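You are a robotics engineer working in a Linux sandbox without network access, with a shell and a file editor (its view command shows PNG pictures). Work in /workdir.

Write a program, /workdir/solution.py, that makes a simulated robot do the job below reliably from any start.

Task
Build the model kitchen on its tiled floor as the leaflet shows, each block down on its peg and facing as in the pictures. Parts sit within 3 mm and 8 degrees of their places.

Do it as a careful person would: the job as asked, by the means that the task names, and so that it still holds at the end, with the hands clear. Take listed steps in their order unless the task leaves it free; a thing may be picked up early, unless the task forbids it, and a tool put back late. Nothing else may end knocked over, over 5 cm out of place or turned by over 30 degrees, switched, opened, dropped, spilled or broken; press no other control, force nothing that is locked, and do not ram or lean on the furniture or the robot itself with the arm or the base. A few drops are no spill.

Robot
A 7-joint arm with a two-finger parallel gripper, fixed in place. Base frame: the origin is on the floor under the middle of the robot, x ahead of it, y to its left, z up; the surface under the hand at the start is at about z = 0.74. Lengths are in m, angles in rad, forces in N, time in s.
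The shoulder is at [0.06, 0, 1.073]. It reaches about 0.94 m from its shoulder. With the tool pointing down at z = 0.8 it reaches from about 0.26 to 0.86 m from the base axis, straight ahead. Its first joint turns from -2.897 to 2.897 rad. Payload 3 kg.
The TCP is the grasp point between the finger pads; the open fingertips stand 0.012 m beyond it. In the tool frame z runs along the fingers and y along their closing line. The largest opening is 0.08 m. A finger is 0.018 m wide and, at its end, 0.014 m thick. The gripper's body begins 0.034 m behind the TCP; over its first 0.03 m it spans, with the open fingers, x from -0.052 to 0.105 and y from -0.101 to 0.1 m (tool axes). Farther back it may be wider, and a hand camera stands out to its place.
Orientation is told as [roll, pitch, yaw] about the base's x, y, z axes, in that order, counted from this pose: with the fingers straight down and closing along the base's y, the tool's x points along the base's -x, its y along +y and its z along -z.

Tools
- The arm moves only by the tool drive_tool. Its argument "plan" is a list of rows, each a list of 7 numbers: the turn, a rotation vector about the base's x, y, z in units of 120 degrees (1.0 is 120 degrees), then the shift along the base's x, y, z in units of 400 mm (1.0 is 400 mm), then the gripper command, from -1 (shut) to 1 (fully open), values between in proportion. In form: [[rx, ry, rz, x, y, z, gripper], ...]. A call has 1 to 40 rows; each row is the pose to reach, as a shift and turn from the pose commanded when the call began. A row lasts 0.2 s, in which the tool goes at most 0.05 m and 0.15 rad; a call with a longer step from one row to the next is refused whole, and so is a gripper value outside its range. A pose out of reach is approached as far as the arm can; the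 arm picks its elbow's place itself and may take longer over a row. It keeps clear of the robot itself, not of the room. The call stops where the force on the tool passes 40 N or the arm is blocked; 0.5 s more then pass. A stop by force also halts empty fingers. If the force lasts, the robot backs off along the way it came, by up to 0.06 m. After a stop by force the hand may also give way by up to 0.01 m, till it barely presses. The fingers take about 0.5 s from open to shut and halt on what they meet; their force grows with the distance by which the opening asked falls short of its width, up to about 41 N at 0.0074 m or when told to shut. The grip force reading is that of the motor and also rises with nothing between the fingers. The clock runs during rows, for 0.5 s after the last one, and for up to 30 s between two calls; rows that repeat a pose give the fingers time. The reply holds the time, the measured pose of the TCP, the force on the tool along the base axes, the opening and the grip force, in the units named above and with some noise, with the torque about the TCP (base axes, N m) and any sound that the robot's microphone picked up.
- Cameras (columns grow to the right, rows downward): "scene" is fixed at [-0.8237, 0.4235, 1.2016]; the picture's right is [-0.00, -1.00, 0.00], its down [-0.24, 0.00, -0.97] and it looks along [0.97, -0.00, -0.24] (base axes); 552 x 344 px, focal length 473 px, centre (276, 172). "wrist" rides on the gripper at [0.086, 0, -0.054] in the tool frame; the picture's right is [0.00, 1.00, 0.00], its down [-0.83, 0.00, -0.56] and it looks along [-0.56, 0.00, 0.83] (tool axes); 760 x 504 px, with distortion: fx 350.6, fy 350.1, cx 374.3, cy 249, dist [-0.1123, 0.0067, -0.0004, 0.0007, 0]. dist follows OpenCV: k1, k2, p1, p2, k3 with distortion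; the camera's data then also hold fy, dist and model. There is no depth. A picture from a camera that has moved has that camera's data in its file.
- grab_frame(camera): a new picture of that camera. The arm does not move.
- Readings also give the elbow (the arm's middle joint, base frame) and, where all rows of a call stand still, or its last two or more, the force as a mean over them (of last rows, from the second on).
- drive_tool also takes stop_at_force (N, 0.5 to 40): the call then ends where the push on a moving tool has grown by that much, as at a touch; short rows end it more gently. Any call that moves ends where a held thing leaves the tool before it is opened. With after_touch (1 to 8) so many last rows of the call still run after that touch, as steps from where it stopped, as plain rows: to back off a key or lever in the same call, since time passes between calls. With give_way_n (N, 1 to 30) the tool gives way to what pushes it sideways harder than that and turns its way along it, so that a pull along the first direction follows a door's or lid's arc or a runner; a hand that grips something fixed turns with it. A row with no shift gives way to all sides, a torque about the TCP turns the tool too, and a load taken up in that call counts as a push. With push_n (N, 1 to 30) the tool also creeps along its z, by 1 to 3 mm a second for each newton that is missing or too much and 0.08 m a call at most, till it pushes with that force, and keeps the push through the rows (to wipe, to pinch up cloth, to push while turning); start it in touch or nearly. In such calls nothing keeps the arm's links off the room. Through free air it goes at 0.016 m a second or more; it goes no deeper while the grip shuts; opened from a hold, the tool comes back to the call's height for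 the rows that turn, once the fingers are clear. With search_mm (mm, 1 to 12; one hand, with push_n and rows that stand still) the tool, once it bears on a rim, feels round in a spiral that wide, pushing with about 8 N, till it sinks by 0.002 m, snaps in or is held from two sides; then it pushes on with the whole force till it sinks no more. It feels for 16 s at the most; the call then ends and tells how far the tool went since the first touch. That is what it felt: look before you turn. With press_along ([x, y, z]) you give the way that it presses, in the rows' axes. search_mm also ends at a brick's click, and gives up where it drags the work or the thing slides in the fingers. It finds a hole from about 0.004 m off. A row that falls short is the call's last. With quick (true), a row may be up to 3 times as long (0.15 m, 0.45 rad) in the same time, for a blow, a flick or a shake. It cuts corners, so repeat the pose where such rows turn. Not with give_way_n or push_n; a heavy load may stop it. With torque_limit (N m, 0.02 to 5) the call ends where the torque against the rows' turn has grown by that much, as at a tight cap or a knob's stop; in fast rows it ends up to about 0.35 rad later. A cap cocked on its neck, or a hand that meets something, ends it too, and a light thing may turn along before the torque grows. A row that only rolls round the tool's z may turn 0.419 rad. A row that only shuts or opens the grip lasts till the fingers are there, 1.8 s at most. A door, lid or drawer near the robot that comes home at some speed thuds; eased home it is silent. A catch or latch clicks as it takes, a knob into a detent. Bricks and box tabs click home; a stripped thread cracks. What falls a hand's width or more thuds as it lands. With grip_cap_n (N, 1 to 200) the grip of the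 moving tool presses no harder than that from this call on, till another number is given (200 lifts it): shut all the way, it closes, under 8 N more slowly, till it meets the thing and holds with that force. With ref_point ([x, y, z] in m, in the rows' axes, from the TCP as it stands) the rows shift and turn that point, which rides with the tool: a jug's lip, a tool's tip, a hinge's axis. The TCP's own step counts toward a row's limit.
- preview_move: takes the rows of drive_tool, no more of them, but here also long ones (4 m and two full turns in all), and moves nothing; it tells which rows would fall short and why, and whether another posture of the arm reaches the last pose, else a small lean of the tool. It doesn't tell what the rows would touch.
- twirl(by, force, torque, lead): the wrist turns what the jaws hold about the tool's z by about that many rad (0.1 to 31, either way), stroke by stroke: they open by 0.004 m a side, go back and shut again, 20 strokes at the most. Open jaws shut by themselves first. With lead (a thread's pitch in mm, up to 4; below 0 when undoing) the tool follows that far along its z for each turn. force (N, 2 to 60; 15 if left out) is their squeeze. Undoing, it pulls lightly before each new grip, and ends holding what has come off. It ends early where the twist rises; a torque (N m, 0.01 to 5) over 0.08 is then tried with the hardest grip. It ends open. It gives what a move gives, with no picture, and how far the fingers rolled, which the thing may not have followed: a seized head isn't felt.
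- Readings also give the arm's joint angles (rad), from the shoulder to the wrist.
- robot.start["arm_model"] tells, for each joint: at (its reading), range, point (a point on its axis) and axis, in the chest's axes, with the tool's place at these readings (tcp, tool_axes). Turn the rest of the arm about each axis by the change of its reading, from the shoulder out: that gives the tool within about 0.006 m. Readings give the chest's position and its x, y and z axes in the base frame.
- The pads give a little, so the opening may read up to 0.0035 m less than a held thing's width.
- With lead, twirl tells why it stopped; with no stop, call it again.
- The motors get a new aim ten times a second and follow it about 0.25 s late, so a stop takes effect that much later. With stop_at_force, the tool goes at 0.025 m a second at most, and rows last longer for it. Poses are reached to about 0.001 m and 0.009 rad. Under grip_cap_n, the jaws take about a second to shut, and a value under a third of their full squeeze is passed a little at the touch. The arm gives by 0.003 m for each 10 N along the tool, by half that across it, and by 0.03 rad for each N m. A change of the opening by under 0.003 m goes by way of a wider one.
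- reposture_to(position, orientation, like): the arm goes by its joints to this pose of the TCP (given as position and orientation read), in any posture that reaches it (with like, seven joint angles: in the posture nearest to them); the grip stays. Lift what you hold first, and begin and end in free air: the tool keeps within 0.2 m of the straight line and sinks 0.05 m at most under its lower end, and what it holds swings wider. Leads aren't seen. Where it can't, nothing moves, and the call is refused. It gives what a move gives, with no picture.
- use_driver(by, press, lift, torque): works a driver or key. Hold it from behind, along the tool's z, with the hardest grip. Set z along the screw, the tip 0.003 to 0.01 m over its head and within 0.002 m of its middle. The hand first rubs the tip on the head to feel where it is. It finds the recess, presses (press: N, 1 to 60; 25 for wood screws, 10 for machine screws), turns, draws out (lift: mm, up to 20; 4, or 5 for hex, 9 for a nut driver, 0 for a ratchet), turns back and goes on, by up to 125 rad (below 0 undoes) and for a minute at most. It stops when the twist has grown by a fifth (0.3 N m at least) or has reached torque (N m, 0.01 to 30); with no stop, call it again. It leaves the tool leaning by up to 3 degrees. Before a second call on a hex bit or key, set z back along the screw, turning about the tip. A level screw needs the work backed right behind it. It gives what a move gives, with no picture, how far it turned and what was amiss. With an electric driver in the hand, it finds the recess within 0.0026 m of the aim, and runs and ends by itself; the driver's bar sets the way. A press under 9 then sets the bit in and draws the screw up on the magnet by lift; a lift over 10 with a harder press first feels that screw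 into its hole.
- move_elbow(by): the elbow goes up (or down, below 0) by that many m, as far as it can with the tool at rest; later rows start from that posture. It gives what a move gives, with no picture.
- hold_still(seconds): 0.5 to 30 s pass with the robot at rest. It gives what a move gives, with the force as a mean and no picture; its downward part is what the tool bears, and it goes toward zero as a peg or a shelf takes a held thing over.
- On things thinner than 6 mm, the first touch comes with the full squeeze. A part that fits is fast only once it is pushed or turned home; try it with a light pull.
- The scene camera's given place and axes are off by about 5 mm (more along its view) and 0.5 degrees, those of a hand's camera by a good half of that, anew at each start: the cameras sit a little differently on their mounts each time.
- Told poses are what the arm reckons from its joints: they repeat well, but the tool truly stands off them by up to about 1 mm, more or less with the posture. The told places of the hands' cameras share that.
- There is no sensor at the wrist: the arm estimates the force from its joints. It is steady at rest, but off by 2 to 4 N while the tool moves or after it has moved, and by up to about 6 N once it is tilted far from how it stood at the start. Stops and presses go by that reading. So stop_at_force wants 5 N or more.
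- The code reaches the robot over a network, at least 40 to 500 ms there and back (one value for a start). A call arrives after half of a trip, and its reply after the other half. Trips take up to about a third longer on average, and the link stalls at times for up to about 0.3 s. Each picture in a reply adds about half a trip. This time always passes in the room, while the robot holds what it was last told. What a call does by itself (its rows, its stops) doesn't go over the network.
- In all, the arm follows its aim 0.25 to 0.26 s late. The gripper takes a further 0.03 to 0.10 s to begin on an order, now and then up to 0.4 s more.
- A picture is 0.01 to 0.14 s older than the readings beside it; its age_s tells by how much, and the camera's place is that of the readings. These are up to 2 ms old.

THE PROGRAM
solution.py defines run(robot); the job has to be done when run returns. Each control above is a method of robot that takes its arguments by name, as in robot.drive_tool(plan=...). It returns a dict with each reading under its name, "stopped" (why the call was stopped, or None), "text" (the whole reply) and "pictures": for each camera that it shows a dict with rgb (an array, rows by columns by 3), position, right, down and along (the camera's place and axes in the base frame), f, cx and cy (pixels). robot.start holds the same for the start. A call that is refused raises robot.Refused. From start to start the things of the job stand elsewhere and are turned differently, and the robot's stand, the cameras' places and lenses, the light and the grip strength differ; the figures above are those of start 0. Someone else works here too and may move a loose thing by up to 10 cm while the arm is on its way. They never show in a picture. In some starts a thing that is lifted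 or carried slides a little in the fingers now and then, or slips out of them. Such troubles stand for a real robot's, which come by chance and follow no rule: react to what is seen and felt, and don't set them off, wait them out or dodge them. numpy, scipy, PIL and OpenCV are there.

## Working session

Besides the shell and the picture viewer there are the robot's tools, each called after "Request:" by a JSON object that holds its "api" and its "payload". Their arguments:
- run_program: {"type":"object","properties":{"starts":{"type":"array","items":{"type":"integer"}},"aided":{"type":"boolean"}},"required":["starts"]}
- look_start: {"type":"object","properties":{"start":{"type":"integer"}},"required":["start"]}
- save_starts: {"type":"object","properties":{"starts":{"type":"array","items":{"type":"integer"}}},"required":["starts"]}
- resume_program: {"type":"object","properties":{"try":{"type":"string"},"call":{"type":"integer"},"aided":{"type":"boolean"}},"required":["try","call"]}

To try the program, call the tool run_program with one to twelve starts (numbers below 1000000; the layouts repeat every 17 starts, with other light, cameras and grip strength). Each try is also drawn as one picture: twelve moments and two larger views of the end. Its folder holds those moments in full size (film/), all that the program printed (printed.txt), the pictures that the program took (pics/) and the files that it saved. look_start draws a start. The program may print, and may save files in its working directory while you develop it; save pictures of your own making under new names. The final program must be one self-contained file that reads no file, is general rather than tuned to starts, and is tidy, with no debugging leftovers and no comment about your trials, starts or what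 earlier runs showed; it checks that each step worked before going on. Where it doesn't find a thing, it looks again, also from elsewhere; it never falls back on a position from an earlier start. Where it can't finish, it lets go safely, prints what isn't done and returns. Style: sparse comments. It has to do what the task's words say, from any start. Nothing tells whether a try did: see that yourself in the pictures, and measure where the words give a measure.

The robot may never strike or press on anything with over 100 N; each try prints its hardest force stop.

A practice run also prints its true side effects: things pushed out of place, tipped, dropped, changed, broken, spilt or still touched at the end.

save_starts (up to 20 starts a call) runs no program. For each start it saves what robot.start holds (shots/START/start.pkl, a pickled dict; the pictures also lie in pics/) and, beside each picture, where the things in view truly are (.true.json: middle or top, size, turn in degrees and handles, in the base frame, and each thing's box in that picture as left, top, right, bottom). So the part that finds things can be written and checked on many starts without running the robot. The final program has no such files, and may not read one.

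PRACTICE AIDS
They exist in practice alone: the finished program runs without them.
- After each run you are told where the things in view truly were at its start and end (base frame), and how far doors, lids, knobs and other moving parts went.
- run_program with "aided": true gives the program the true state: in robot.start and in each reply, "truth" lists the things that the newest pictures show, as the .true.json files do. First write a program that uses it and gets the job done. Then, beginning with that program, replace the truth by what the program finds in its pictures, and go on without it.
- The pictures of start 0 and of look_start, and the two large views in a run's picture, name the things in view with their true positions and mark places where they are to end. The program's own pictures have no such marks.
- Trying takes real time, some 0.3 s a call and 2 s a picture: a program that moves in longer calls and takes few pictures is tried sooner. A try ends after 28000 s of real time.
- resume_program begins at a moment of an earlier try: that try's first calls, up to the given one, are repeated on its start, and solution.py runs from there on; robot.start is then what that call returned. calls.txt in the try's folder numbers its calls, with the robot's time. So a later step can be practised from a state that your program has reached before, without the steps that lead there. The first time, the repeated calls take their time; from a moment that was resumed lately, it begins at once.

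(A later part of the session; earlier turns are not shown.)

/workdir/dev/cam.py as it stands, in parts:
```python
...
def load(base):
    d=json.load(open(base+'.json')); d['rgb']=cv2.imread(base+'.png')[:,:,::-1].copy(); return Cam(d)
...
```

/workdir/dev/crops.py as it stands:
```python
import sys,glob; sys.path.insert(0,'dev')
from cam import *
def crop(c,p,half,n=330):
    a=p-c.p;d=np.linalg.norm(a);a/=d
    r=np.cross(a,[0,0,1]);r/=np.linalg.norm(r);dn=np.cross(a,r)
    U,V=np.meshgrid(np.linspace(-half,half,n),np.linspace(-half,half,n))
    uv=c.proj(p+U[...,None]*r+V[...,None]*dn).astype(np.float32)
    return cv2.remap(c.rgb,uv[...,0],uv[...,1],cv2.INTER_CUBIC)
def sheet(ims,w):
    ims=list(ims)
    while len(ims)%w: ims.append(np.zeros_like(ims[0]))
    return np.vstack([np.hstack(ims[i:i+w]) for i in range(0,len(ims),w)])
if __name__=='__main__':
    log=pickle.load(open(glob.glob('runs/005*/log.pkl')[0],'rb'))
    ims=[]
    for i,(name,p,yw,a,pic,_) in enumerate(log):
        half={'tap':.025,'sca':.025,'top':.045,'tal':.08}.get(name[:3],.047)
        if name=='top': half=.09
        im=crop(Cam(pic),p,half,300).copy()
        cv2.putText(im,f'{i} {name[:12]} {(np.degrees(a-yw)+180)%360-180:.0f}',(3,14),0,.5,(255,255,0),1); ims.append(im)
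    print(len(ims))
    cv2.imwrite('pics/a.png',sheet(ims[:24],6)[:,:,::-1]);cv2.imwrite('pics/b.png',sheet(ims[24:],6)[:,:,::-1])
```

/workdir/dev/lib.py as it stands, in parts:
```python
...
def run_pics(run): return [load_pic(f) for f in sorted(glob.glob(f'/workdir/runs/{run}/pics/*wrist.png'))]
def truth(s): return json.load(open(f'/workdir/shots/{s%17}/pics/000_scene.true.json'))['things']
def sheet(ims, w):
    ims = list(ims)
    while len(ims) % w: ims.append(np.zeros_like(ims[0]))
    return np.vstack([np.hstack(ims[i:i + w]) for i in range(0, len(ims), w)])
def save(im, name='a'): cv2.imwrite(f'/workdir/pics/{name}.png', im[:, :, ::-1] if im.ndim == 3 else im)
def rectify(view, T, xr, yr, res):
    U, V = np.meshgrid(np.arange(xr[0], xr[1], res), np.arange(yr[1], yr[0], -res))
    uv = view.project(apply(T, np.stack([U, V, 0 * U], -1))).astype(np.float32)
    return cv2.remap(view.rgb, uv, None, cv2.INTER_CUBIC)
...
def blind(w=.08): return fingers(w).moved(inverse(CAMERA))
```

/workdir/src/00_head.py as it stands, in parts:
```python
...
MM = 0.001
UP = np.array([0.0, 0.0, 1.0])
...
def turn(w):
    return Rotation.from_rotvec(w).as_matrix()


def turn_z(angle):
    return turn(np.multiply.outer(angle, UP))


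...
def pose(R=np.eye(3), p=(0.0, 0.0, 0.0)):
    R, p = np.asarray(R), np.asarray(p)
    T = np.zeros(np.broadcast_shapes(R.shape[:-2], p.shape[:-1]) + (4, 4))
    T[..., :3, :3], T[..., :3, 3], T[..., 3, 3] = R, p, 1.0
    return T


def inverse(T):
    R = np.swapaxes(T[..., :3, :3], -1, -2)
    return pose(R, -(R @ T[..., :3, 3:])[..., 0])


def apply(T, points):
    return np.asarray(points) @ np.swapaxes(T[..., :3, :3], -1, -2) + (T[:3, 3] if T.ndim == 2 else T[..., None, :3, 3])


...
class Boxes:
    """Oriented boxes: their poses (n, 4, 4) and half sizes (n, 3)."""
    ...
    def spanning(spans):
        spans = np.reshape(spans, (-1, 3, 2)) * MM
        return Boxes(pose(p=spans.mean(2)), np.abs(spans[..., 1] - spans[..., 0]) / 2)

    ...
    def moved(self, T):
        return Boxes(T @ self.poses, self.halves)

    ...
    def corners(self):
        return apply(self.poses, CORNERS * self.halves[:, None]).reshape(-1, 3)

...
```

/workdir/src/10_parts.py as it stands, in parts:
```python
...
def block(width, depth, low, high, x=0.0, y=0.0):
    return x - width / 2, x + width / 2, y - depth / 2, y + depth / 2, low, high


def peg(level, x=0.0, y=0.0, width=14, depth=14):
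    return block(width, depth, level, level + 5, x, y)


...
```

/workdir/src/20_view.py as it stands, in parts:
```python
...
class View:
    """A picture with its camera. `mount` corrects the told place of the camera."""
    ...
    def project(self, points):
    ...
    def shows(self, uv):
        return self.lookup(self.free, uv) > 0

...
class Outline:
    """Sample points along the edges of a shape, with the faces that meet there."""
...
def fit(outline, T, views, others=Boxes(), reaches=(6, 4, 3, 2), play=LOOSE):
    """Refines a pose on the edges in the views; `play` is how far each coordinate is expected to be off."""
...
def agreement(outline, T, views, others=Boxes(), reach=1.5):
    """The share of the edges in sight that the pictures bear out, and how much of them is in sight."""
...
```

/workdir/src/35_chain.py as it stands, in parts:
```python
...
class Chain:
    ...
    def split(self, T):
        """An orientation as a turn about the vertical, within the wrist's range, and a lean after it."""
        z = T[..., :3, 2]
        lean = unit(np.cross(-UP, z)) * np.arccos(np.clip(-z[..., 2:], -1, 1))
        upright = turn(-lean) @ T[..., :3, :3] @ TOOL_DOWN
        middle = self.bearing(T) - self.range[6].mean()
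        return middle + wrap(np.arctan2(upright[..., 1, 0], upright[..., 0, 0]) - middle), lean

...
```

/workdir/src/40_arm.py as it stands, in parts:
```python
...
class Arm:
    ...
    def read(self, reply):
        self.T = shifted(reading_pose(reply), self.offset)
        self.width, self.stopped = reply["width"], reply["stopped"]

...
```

View /workdir/pics/a.png

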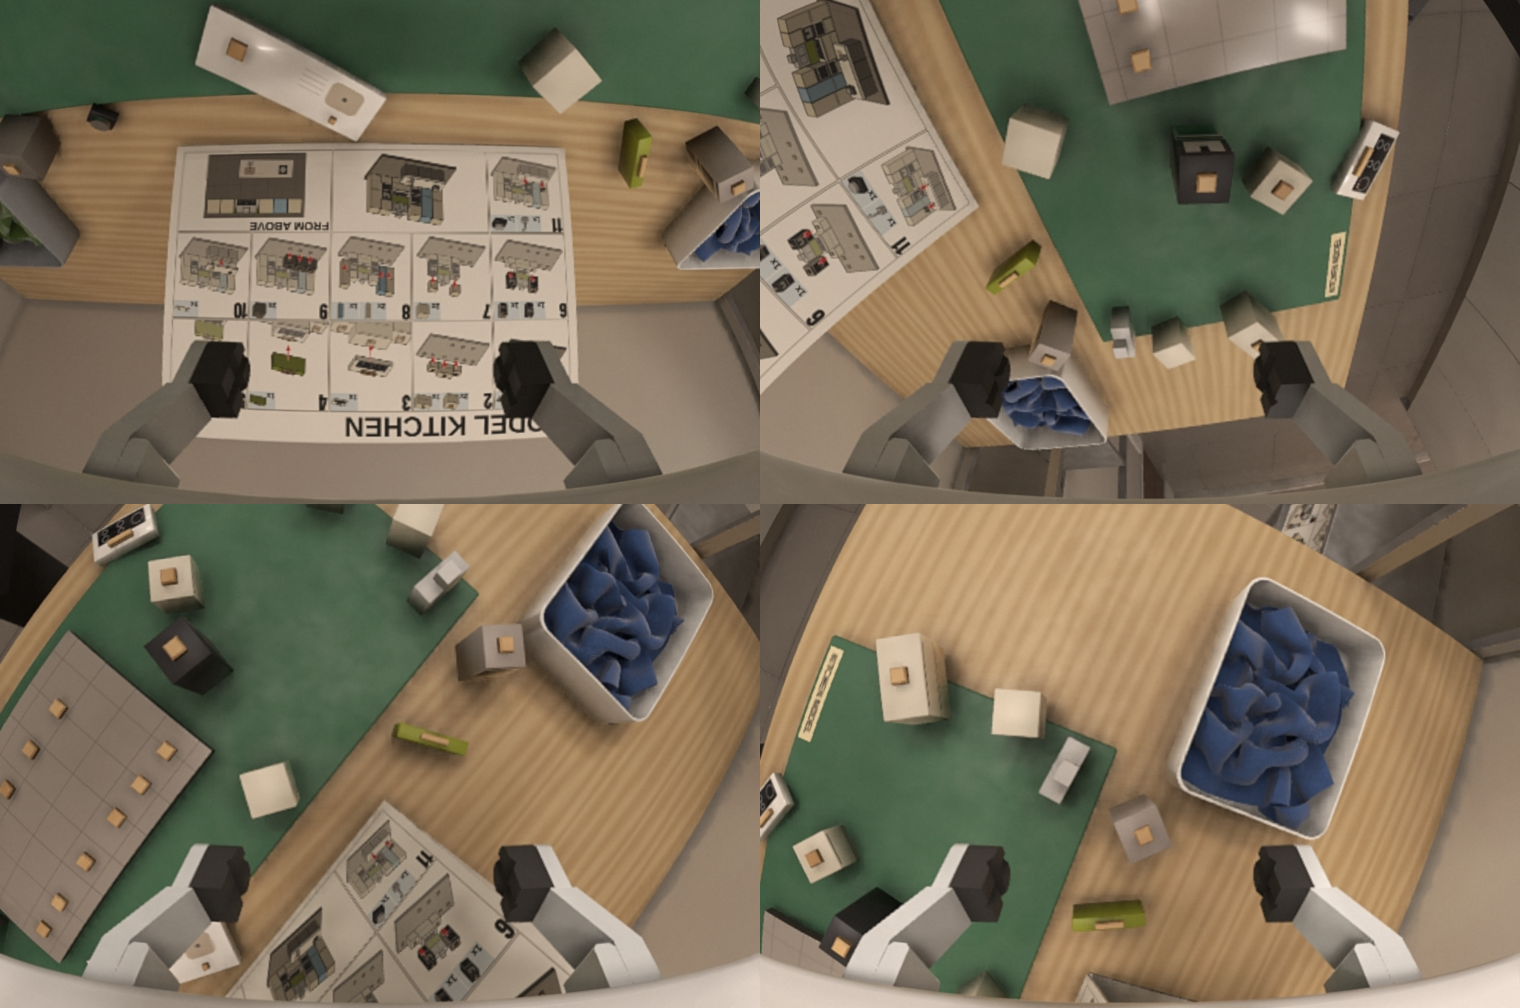

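```bash
cd /workdir; cat >> dev/lib.py <<'E'

def survey(s):
    d = glob.glob(f'/workdir/runs/01[12]_start{s}')[-1 if s != 18 else 0]
    if s == 18: d = '/workdir/runs/012_start18'
    log = pickle.load(open(d + '/log.pkl', 'rb'))
    log['views'] = [View(p, log['mount'], blind()) for p in run_pics(d.split('/')[-1])][-18:]
    return log
E
python3 -c "
exec(open('dev/lib.py').read())
ims=[]
for s in range(17,34):
    L=survey(s); v=L['views'][4]
    T=L['leaflet'][0]@pose(turn([math.pi/2,0,0]),(0,-.0015,0))
    im=rectify(v,T,(-.215,.215),(-.155,-.03),.0007).copy()
    cv2.putText(im,str(s),(5,20),0,.7,(255,0,0),2)
    ims.append(im)
save(sheet(ims,3))
"
```

```text
(no output)
```

View /workdir/pics/a.png

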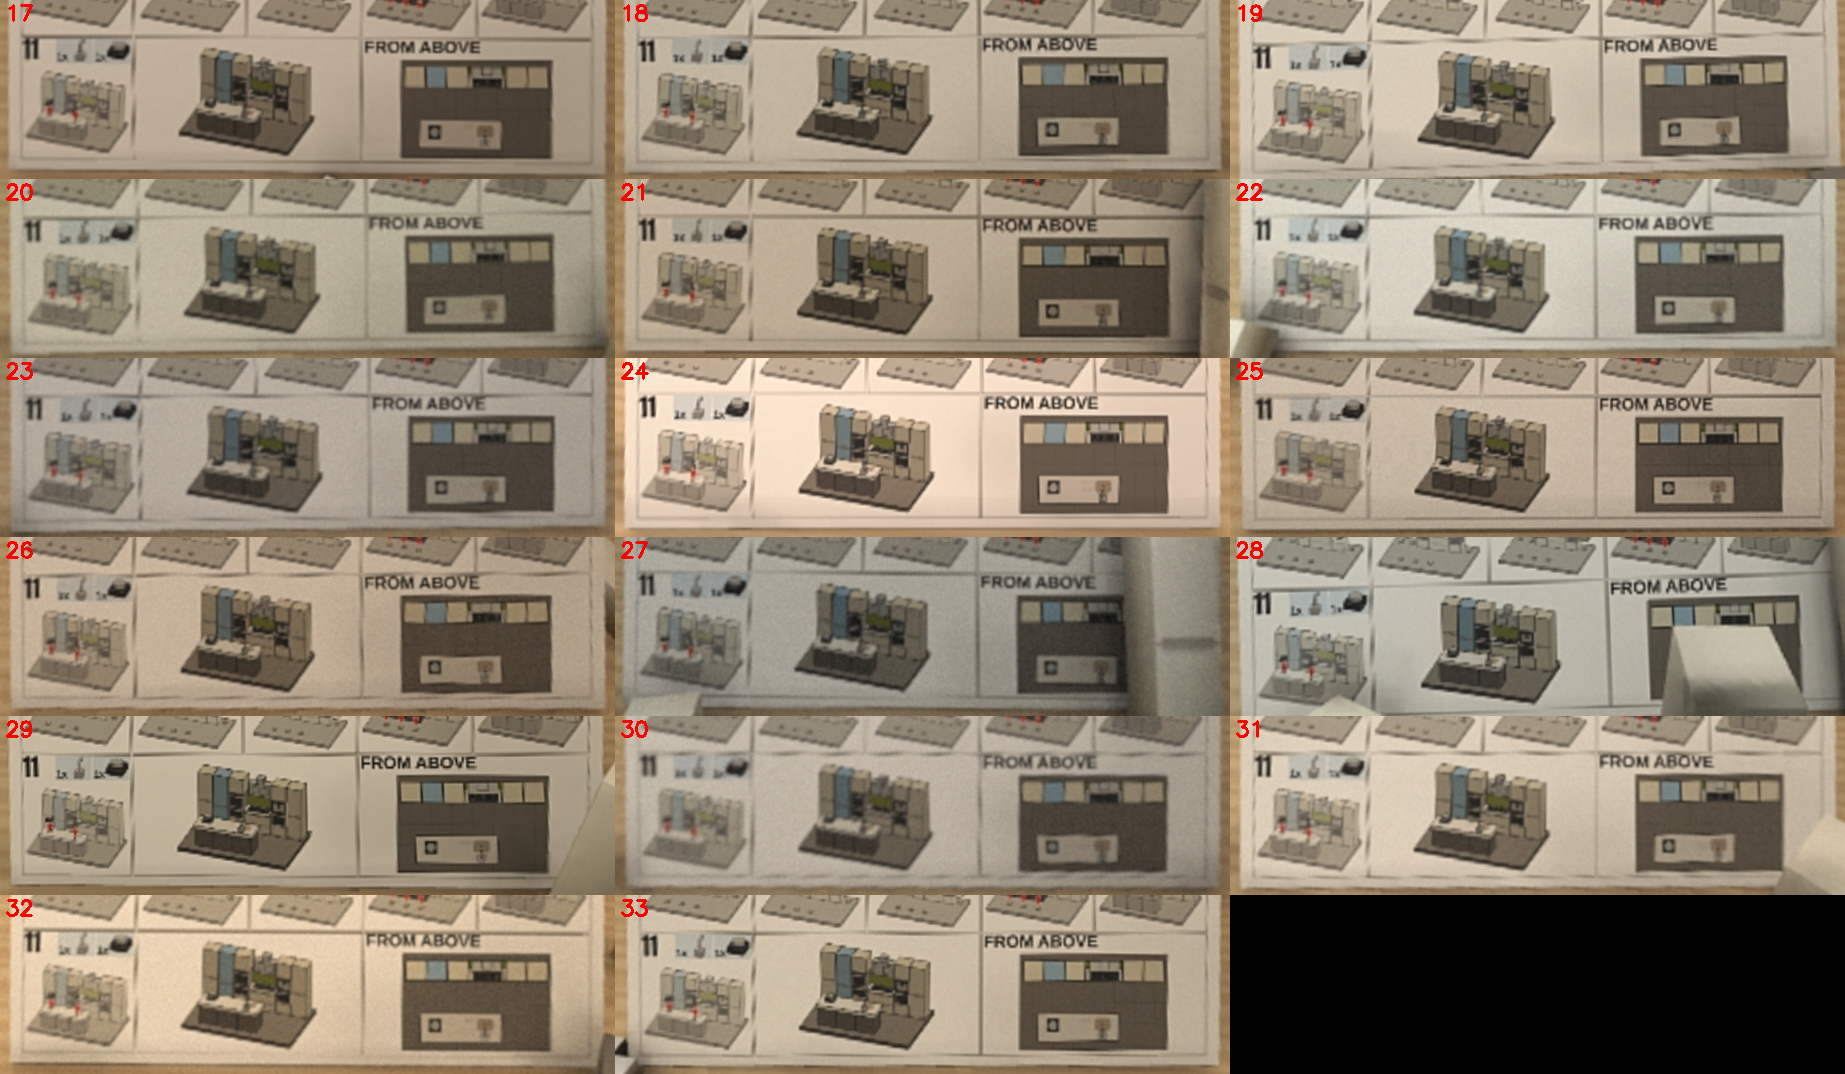

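```bash
cd /workdir; python3 dev/crops.py; python3 dev/geom.py 2>&1 | head -12; python3 dev/crops.py
```

```text
44
wide: d=40.1 h=52.3 pw=14.1 pd=14.0 ph=4.8 px=0.3 py=-0.0 agree [0.79 0.79 0.75 0.73]
hob: d=39.8 h=9.2 pw=30.0 pd=5.2 ph=6.2 px=-0.0 py=12.1 agree [0.94 0.6  0.63 0.81]
splash: d=13.7 h=34.3 pw=30.0 pd=6.5 ph=5.3 px=-0.0 py=0.4 agree [0.92 0.36 0.48 0.74]
low: d=39.9 h=32.9 pw=13.9 pd=14.1 ph=4.9 px=-0.1 py=-0.1 agree [0.87 0.84 0.85]
oven: d=40.6 h=70.2 pw=13.5 pd=13.4 ph=4.4 px=0.1 py=0.0 agree [0.32 0.4  0.76]
coffee: d=40.3 h=70.7 pw=15.5 pd=14.6 ph=5.1 px=0.2 py=0.1 agree [0.83 0.51 0.75]
island: d=45.8 h=50.8 pw=13.7 pd=14.0 ph=5.1 px=0.3 py=0.3 agree [0.78 0.83 0.82 0.74]
hood: d=21.8 h=35.8 pw=19.8 pd=15.6 ph=13.6 px=0.4 py=2.3 agree [0.75 0.28 0.41]
top: w=158.7 d=53.3 h=1.3 sx=-50.0 sy=4.1 tw=6.7 th=3.4 tx=47.3 ty=-15.5 agree [0.9  0.4  0.77 0.96 0.97]
[np.float64(0.7634), np.float64(0.7549), np.float64(0.7647), np.float64(0.76), np.float64(0.761)]
scale: w=23.9 h=8.7 agree [0.74 0.77 0.55]
w=289.7 d=189.6 h=15.0 pw=13.5 ph=5.0 y0=61.7 y1=-49.9 x0=-118.9 x1=-77.6 x2=-36.7 x3=20.4 x4=77.4 x5=118.3 x6=-81.2 x7=-30.2 x8=20.6 agree [0.66 0.74 0.74]
44
```

View /workdir/pics/a.png

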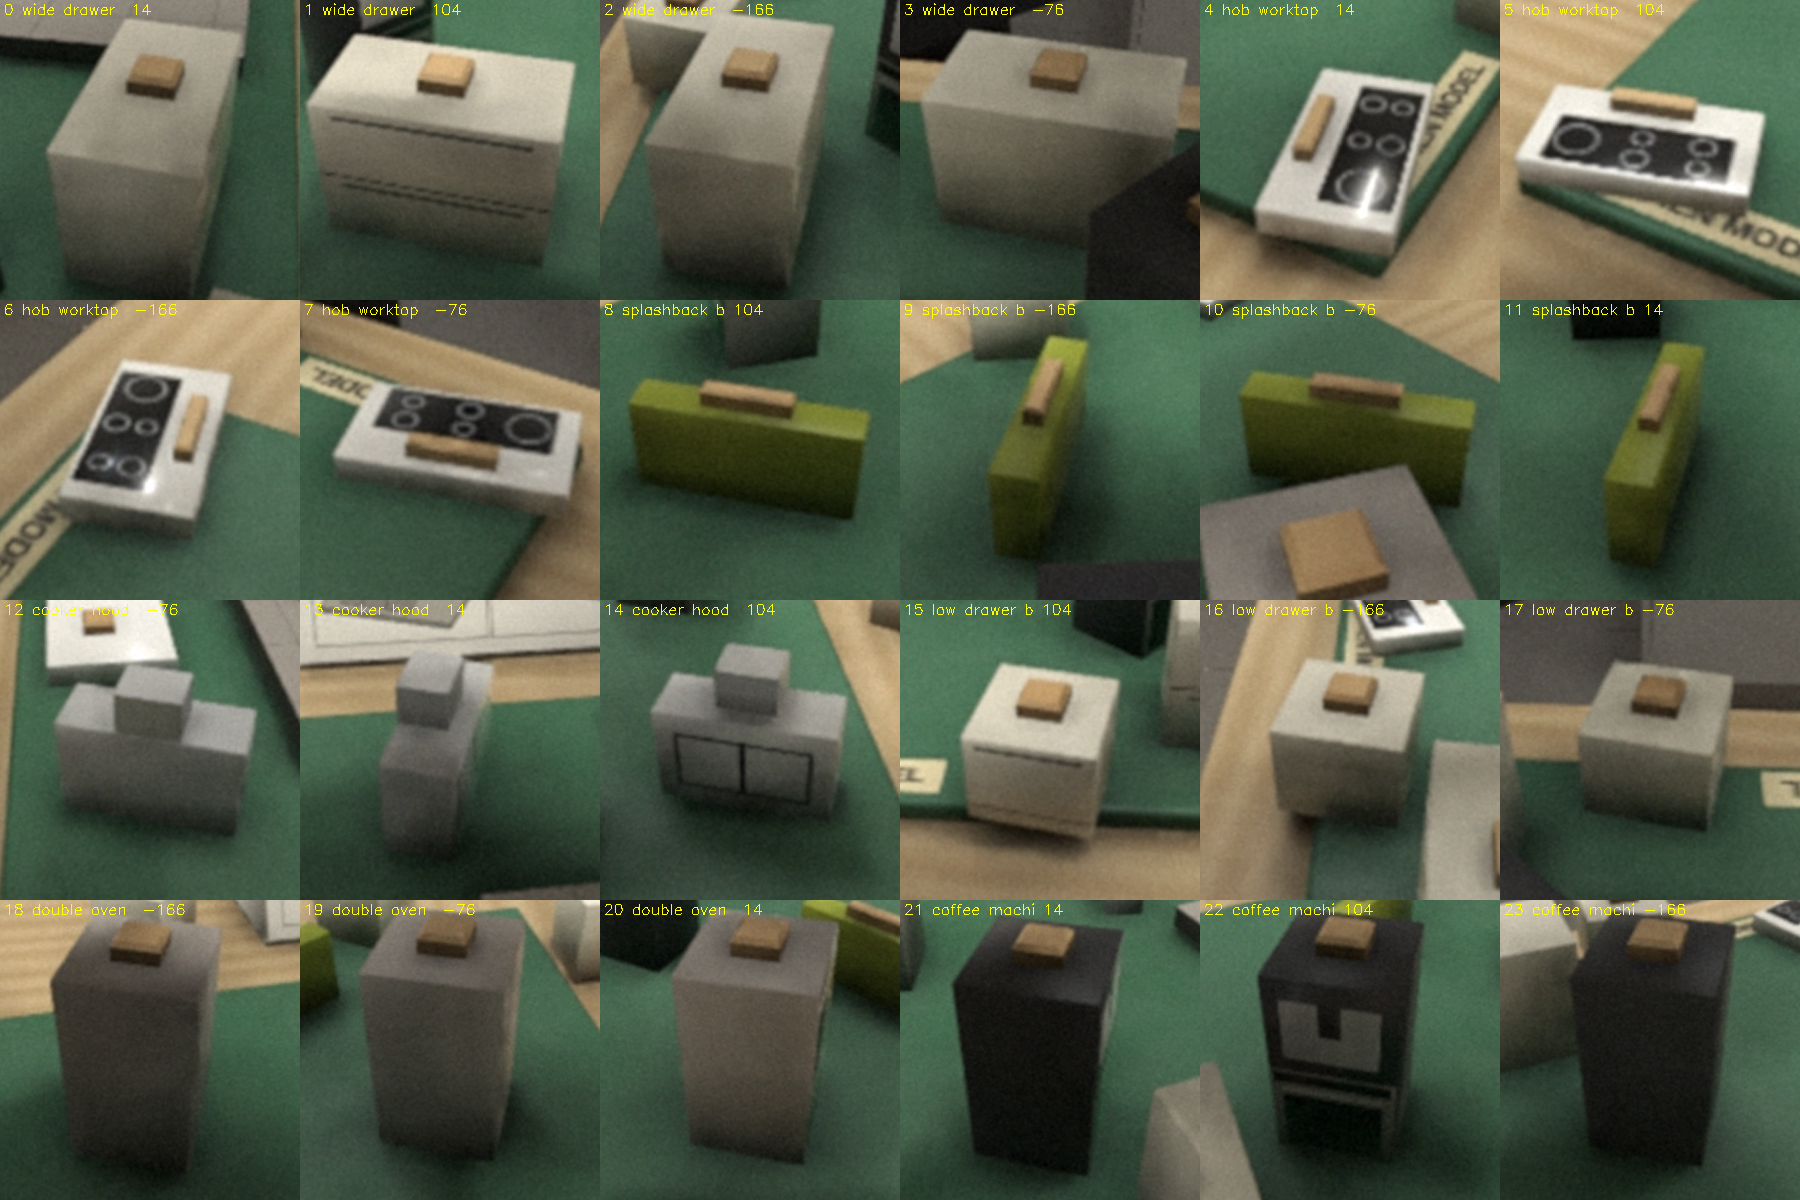

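View /workdir/pics/b.png

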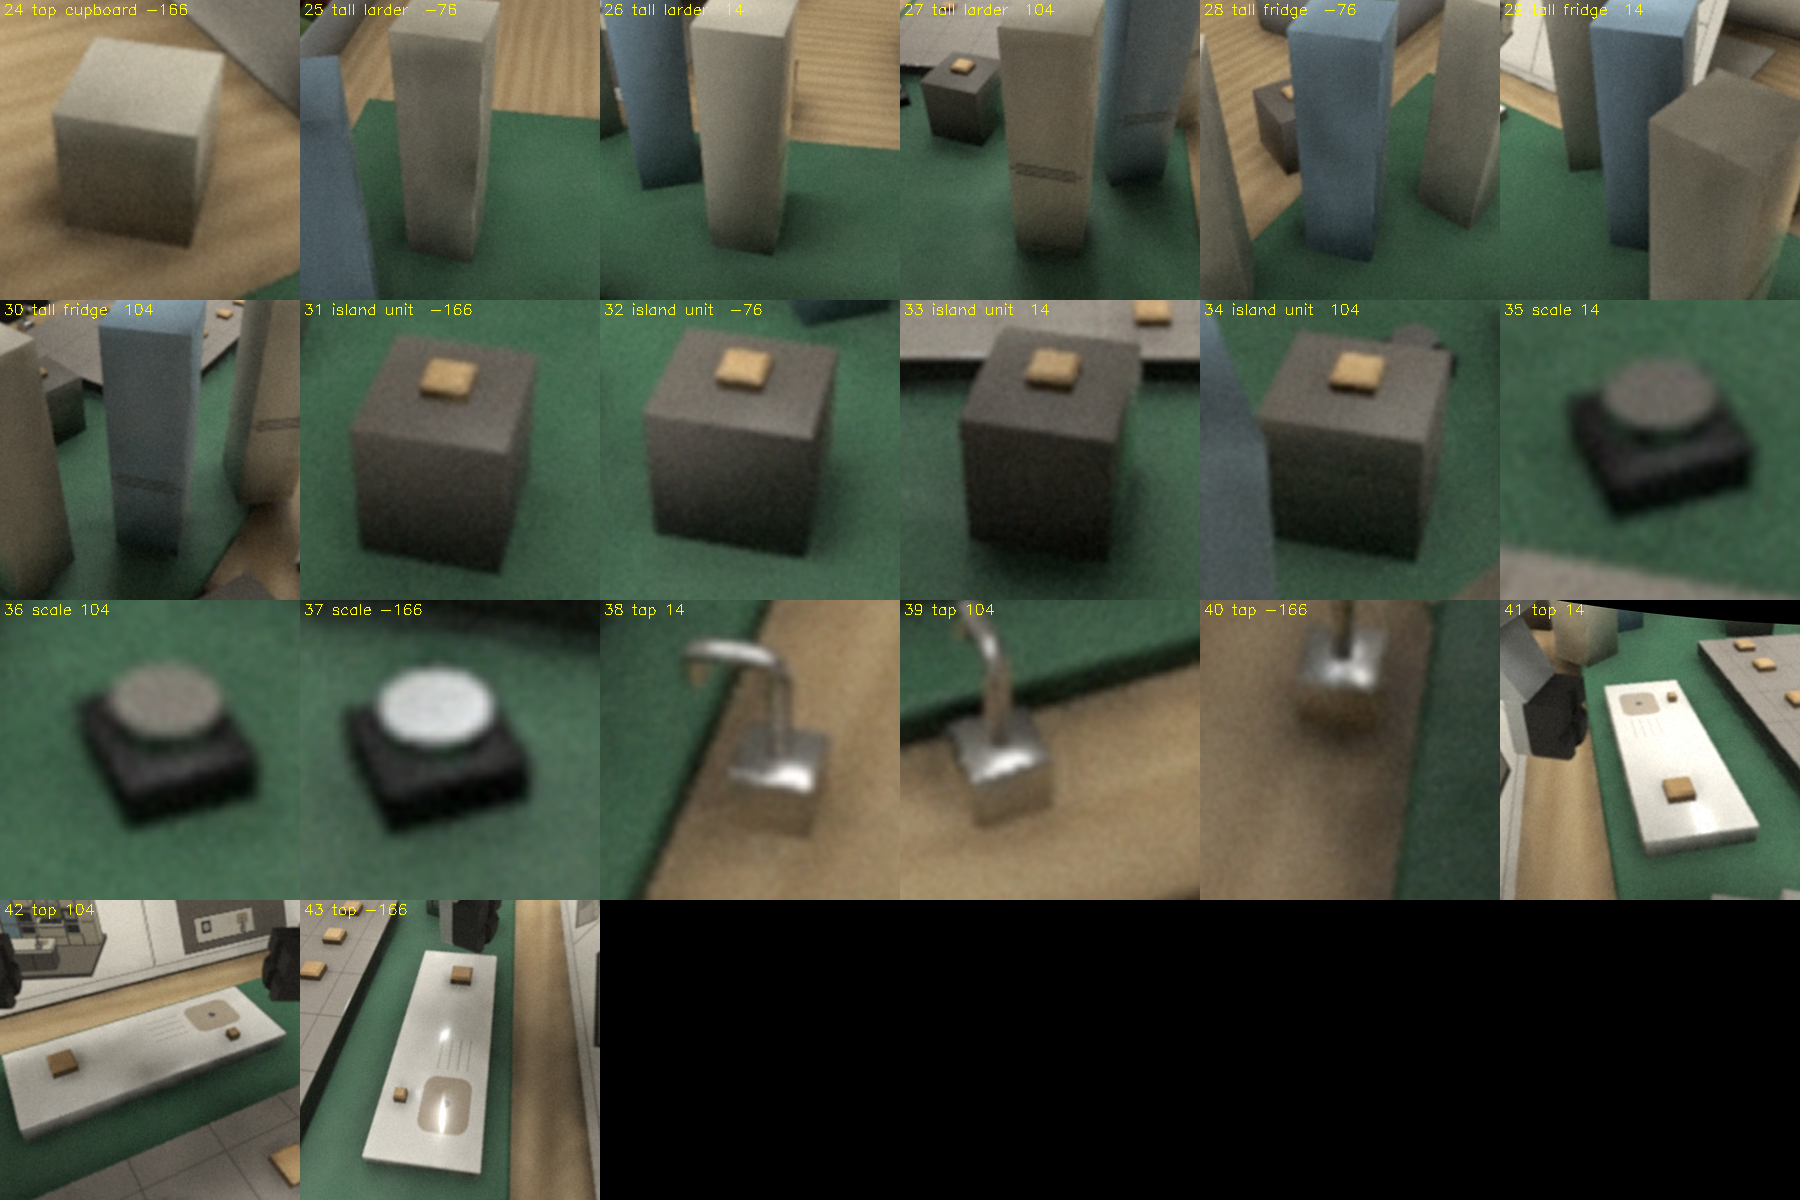

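```bash
cd /workdir; cat > dev/faces.py <<'E'
exec(open('dev/lib.py').read())
K={'wide':(72,40,52,6),'hob':(72,40,10,6),'cooker':(58,22,36,14),'low':(40,40,33,6),'double':(40,40,70,6),'coffee':(40,40,70,6),'top':(40,40,44,0),'larder':(40,40,147,0),'fridge':(40,40,147,0),'island':(50,46,51,6)}
acc={}
for s in range(17,34):
    L=survey(s)
    for t in truth(s):
        n=t['name'].split(); n=n[1] if n[0]=='tall' else n[0]
        if n not in K or t['tilt']>0: continue
        w,d,h,p=K[n]
        T=pose(turn_z(math.radians(t['yaw'])),np.array(t['centre'])-UP*(h+p)/2000)
        b=Boxes.spanning([block(w,d,0,h)]+([peg(h)] if p==6 and n!='hob' else []))
        o=Outline(b,.003)
        for v in L['views']:
            e=apply(inverse(T),v.eye); 
            F=T@(pose(turn([math.pi/2,0,0]),(0,-d/2000,0)) if n!='hob' else pose(p=(0,-.02,h*MM)))
            e=apply(inverse(F),v.eye)-[0,h/2000,0]
            dist=np.linalg.norm(e)
            if e[2]/dist<.4 or dist>.42 or not v.shows(v.project(b.moved(T).corners())).all(): continue
            T2=fit(o,T,[v],reaches=(3,2,2),play=np.array([.001,.001,.001,.005,.005,.01]))
            if agreement(o,T2,[v])[0]<.6: continue
            F=T2@inverse(T)@F
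            H=h if n!='hob' else 40
            im=rectify(v,F,(-w/2000-.004,w/2000+.004-1e-6),(-.004+1e-6,H/1000+.004),.00025).astype(float)
            acc.setdefault(n,[]).append(im/np.median(im[20:-20,20:-20],axis=(0,1)))
can=np.zeros((1000,1700,3),np.uint8); x=y=0
out={}
for n in K:
    a=np.median(acc[n],axis=0); out[n]=a; print(n,len(acc[n]))
    im=np.clip(128+(a-1)*(110 if n in('hob','double','coffee','cooker') else 400),0,255).astype(np.uint8)
    for k in range(0,150,10):
        yy=im.shape[0]-16-4*k
        if yy>0: cv2.line(im,(0,yy),(10,yy),(255,0,0))
    for k in range(-40,41,10): cv2.line(im,(im.shape[1]//2+4*k,0),(im.shape[1]//2+4*k,10),(255,0,0))
    if n=='top': x=0;y=330
    can[y:y+im.shape[0],x:x+im.shape[1]]=im; x+=im.shape[1]+5
save(can); pickle.dump(out,open('dev/faces.pkl','wb'))
E
time python3 dev/faces.py
```

```text
wide 11
hob 58
cooker 7
low 16
double 7
coffee 16
top 18
larder 15
fridge 8
island 22
real	0m9.305s
user	0m8.789s
sys	0m0.512s
```

View /workdir/pics/a.png

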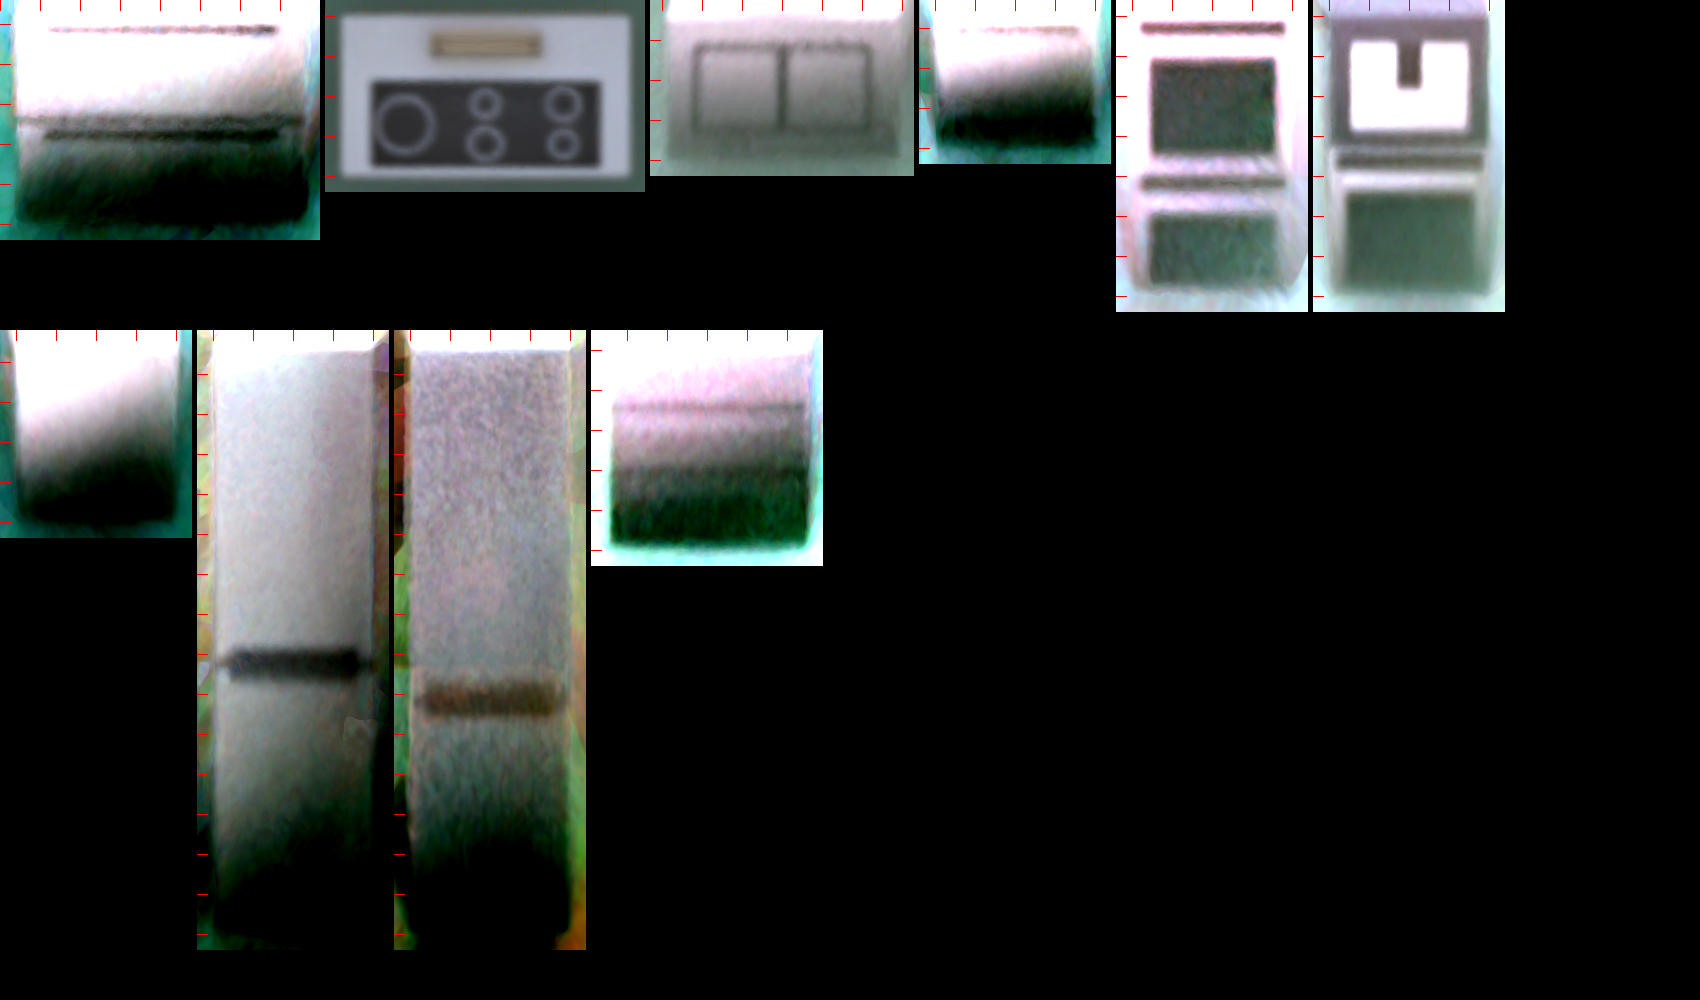

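```bash
cd /workdir; cat > /tmp/p.py <<'E'
exec(open('dev/lib.py').read())
F=pickle.load(open('dev/faces.pkl','rb'))
for n in ('wide','low','top','larder','fridge','island','cooker','double','coffee'):
    a=np.log(F[n].mean(2))[::-1]; w=a.shape[1]
    pr=a[:,w//2-50:w//2+50].mean(1); hp=pr-ndimage.median_filter(pr,25 if n not in('larder','fridge') else 61,mode='nearest')
    z=np.arange(len(pr))*.25-4+.25
    m=[i for i in range(18,len(pr)-18) if hp[i]==hp[i-4:i+5].min() and hp[i]<-.006]
    print(n,[(z[i],round(hp[i],3)) for i in m])
log=pickle.load(open(glob.glob('runs/008*12/log.pkl')[0],'rb'))
print([l[0] for l in log])
for r in ('007_start3','007_start8'):
    print([l[0] for l in pickle.load(open(f'runs/{r}/log.pkl','rb'))])
P=run_pics('007_start12')[-5:]
save(sheet([p['rgb'][100:420,200:560] for p in P]+[l[1]['rgb'][100:420,200:560] for l in log],5))
E
python3 /tmp/p.py; cat dev/e5.py | head -60
```

```text
wide [(np.float64(2.75), np.float64(-0.018)), (np.float64(22.25), np.float64(-0.113)), (np.float64(48.75), np.float64(-0.206))]
low [(np.float64(5.0), np.float64(-0.029)), (np.float64(29.5), np.float64(-0.121))]
top [(np.float64(3.5), np.float64(-0.046))]
larder [(np.float64(5.0), np.float64(-0.103)), (np.float64(68.25), np.float64(-0.144))]
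fridge [(np.float64(1.5), np.float64(-0.032)), (np.float64(56.5), np.float64(-0.101)), (np.float64(115.25), np.float64(-0.012))]
island [(np.float64(4.5), np.float64(-0.021)), (np.float64(35.5), np.float64(-0.045))]
cooker [(np.float64(7.5), np.float64(-0.087)), (np.float64(28.0), np.float64(-0.133))]
double [(np.float64(11.25), np.float64(-0.01)), (np.float64(17.25), np.float64(-0.039)), (np.float64(28.25), np.float64(-0.33)), (np.float64(38.25), np.float64(-0.082)), (np.float64(46.5), np.float64(-0.018)), (np.float64(50.5), np.float64(-0.018)), (np.float64(56.25), np.float64(-0.107)), (np.float64(67.0), np.float64(-0.68))]
coffee [(np.float64(22.5), np.float64(-0.067)), (np.float64(34.0), np.float64(-0.323)), (np.float64(39.0), np.float64(-0.271)), (np.float64(55.0), np.float64(-0.033)), (np.float64(66.25), np.float64(-0.063))]
['cal', 'cal', 'cal', 'cal', 'grip', 'hover', 'ins', 'ins', 'ins', 'ins', 'ins', 'ins', 'ins', 'ins', 'ins', 'ins', 'ins', 'ins', 'ins', 'hover', 'search', 'seated', 'open', 'released', 'peg touch', 'grip 8', 'held0', 'lift', 'held1', 'hold', 'held2', 'down', 'peg touch', 'grip 15', 'held0', 'lift', 'held1', 'hold', 'held2', 'down', 'peg touch', 'grip 25', 'held0', 'lift', 'held1', 'hold', 'held2', 'down', 'peg touch', 'grip 200', 'held0', 'lift', 'held1', 'hold', 'held2', 'down', 'scale', 'scale', 'scale', 'scale', 'scale', 'scale', 'scale', 'top', 'top', 'top', 'top', 'top', 'top']
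['cal', 'cal', 'cal', 'cal', 'cooker hood block', 'cooker hood block', 'cooker hood block', 'cooker hood block', 'cooker hood block', 'cooker hood block', 'cooker hood block', 'coffee machine block', 'coffee machine block', 'coffee machine block', 'coffee machine block', 'coffee machine block', 'coffee machine block', 'coffee machine block']
['cal', 'cal', 'cal', 'cal', 'splashback block', 'splashback block', 'splashback block', 'splashback block', 'splashback block', 'splashback block', 'splashback block', 'double oven block', 'double oven block', 'double oven block', 'double oven block', 'double oven block']


import pickle
def run(robot):
    A = Arm(robot); TR = robot.start['truth']; log = []
    f = TR[0]; PL = pose(turn_z(math.radians(f['yaw'])), (*f['centre'][:2], .765))
    def down(yaw=0., tilt=0., roll=0.): return turn_z(yaw) @ turn([0, tilt, 0]) @ turn([roll, 0, 0]) @ TOOL_DOWN
    def rel(p, *a): return PL @ pose(down(*a), p)
    def snap(tag):
        r = robot.grab_frame(camera='wrist'); log.append((tag, r['pictures']['wrist'], A.T.copy(), A.width, r['truth'])); return r
    def note(tag): log.append((tag, A.reply['text'], A.stopped))
    def aim(eye, target, yaw):
        a = unit(np.array(target) - eye); r = np.array([-math.sin(yaw), math.cos(yaw), 0]); r = unit(r - a * (a @ r))
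        return pose(np.array([r, np.cross(a, r), a]).T, eye) @ inverse(CAMERA)
    def high(T, z=.96): return pose(T[:3, :3], (*T[:2, 3], max(z, T[2, 3])))
    def goto(T, z=.96): A.follow([high(A.T, z), high(T, z), T])
    def thing(name, k=0):
        t = [t for t in TR if t['name'].startswith(name)][k]
        return pose(turn_z(math.radians(t['yaw'])), (*t['centre'][:2], t['foot_top_z'][0]))
    H = math.pi / 2
    def calib():
        for p, y in (((.06, 0, .19), 2 * H), ((0, -.06, .19), H), ((-.06, 0, .19), 0)):
            goto(rel(p, y)); snap('cal')
        goto(rel((0, -.02, .24), H, .55)); snap('cal')
    who = (round(f['centre'][0], 3), round(f['centre'][1], 3))
    calib()
    if who == (.437, .338):
        for tilt, roll in ((0, 0), (-.6, 0), (-.8, 0), (-1., 0), (-1.15, 0), (-1.3, 0), (.3, 0), (.5, 0), (.7, 0), (.85, 0), (0, .5), (0, -.5), (0, .8), (0, -.8)):
            A.grip = 0.0
            T = rel((-.1 * math.sin(roll) * 0, .02 if tilt < 0 else 0.01, .075 + .03 * abs(roll)), H, tilt, roll)
            goto(T, .90); A.follow([shifted(T, (0, 0, -.1))], .01, stop_at_force=6); note(f'touch {tilt} {roll}')
            log.append(('T', tilt, roll, inverse(PL) @ A.T)); A.follow([T])
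        goto(rel((0, 0, .15), H))
        for w in (.08, .05, .04, .024, .014, 0): A.set_grip(w); snap('fingers')
        A.set_grip(.08)
        up = np.array([0, .494, .869]); n = np.array([0, -.869, .494]); o = np.array([0, .255, -.018])
        for u, v in ((-.025, .03), (.06, .125), (.11, .18), (-.04, .18)):
            t = o + up * v + [u, 0, 0]
            for k in range(6):
                e = t + n * .095 + up * (.035 if v > .1 else .05) + [.002 * k, 0, .0007 * k]
                A.follow([PL @ aim(e + n * .03 * (k == 0), e + turn([-.32, 0, 0]) @ -n * 1 if False else e + turn([.42, 0, 0]) @ -n, H)] + [PL @ aim(e, e + turn([.42, 0, 0]) @ -n, H)], stop_at_force=8) if k == 0 and False else None
                T = PL @ aim(t + n * .118 + up * .03 + [.002 * k, 0, .0007 * k], t + up * .03 + [.002 * k, 0, 0], H)
                A.follow([T]); snap(f'leaf {u} {v}')
    elif who == (.366, .338):
        P = thing('wide'); G = pose(down(0), (0, 0, .038))
        goto(shifted(P @ G, (0, 0, .05))); snap('pre'); A.follow([P @ G]); A.set_grip(0); note('grip')
        A.follow([shifted(A.T, (0, 0, .05))]); snap('held')
        goto(rel((.0205, .062, .038 + .04), 0)); snap('hover')
        for dx, dy in [(0, 0)] + [(d, 0) for d in (1, -1, 2, -2, 3, -3)] + [(0, d) for d in (1, -1, 2, -2, 3, -3)]:
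            T = rel((.0205 + dx * MM, .062 + dy * MM, .038 + .010), 0)
            A.follow([T]); A.follow([T]); a = inverse(PL) @ A.T
            A.follow([shifted(T, (0, 0, -.014))], .002, stop_at_force=8); b = inverse(PL) @ A.T
            log.append(('ins', dx, dy, a[:3, 3], b[:3, 3], A.force, A.stopped)); A.follow([shifted(A.T, (0, 0, .012))])
        A.follow([rel((.0205, .062, .038 + .04), 0)]); snap('hover')
        A.follow([rel((.0205, .062, .038 + .01), 0)]); A.follow([rel((.0205, .062, .038 - .003), 0)], .002, stop_at_force=8); note('seat'); snap('seated')
        for d in ((.004, 0, 0), (-.008, 0, 0), (.004, 0, 0), (0, .004, 0), (0, -.008, 0), (0, .004, 0)):
            for k in range(4):
                A.follow([shifted(A.T, PL[:3, :3] @ np.array(d) / 4)]); log.append(('side', (inverse(PL) @ A.T)[:3, 3], A.force @ PL[:3, :3]))
            snap('pushed')
        A.set_grip(.055); A.follow([shifted(A.T, (0, 0, .06))]); snap('released')Traceback (most recent call last):
  File "/tmp/p.py", line 14, in <module>
    save(sheet([p['rgb'][100:420,200:560] for p in P]+[l[1]['rgb'][100:420,200:560] for l in log],5))
                                                       ~~~~^^^^^^^
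TypeError: string indices must be integers, not 'str'
```

View /workdir/pics/a.png

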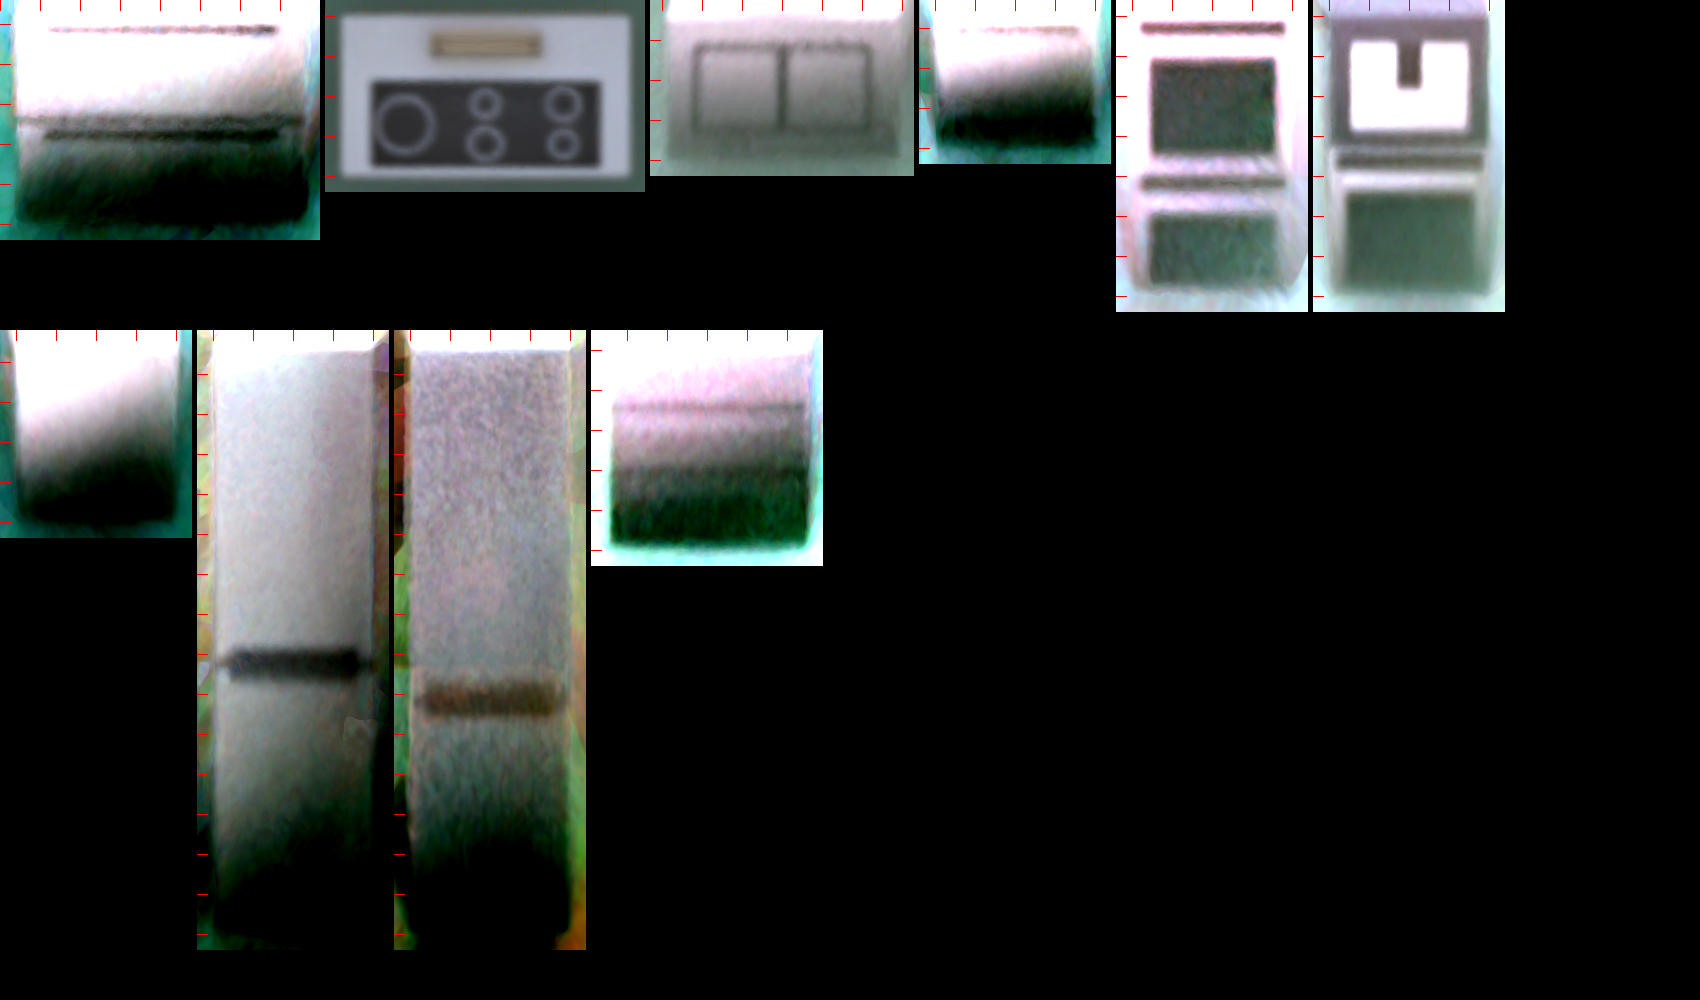

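```bash
cd /workdir; cat > /tmp/p.py <<'E'
exec(open('dev/lib.py').read())
log=pickle.load(open(glob.glob('runs/008*12/log.pkl')[0],'rb'))
P=run_pics('007_start12')[-5:]
L3=pickle.load(open(f'runs/007_start3/log.pkl','rb'))
L8=pickle.load(open(f'runs/007_start8/log.pkl','rb'))
c=lambda p:cv2.resize(p['rgb'][170:330,295:455],(300,300),interpolation=cv2.INTER_CUBIC)
d=lambda p:cv2.resize(p['rgb'][110:390,235:515],(300,300),interpolation=cv2.INTER_CUBIC)
save(sheet([c(p) for p in P]+[c(l[1]) for l in log if l[0]=='scale'][:1]+[d(l[1]) for l in L3[4:11]]+[d(l[1]) for l in L8[4:9]],6))
E
python3 /tmp/p.py
```

```text
(no output)
```

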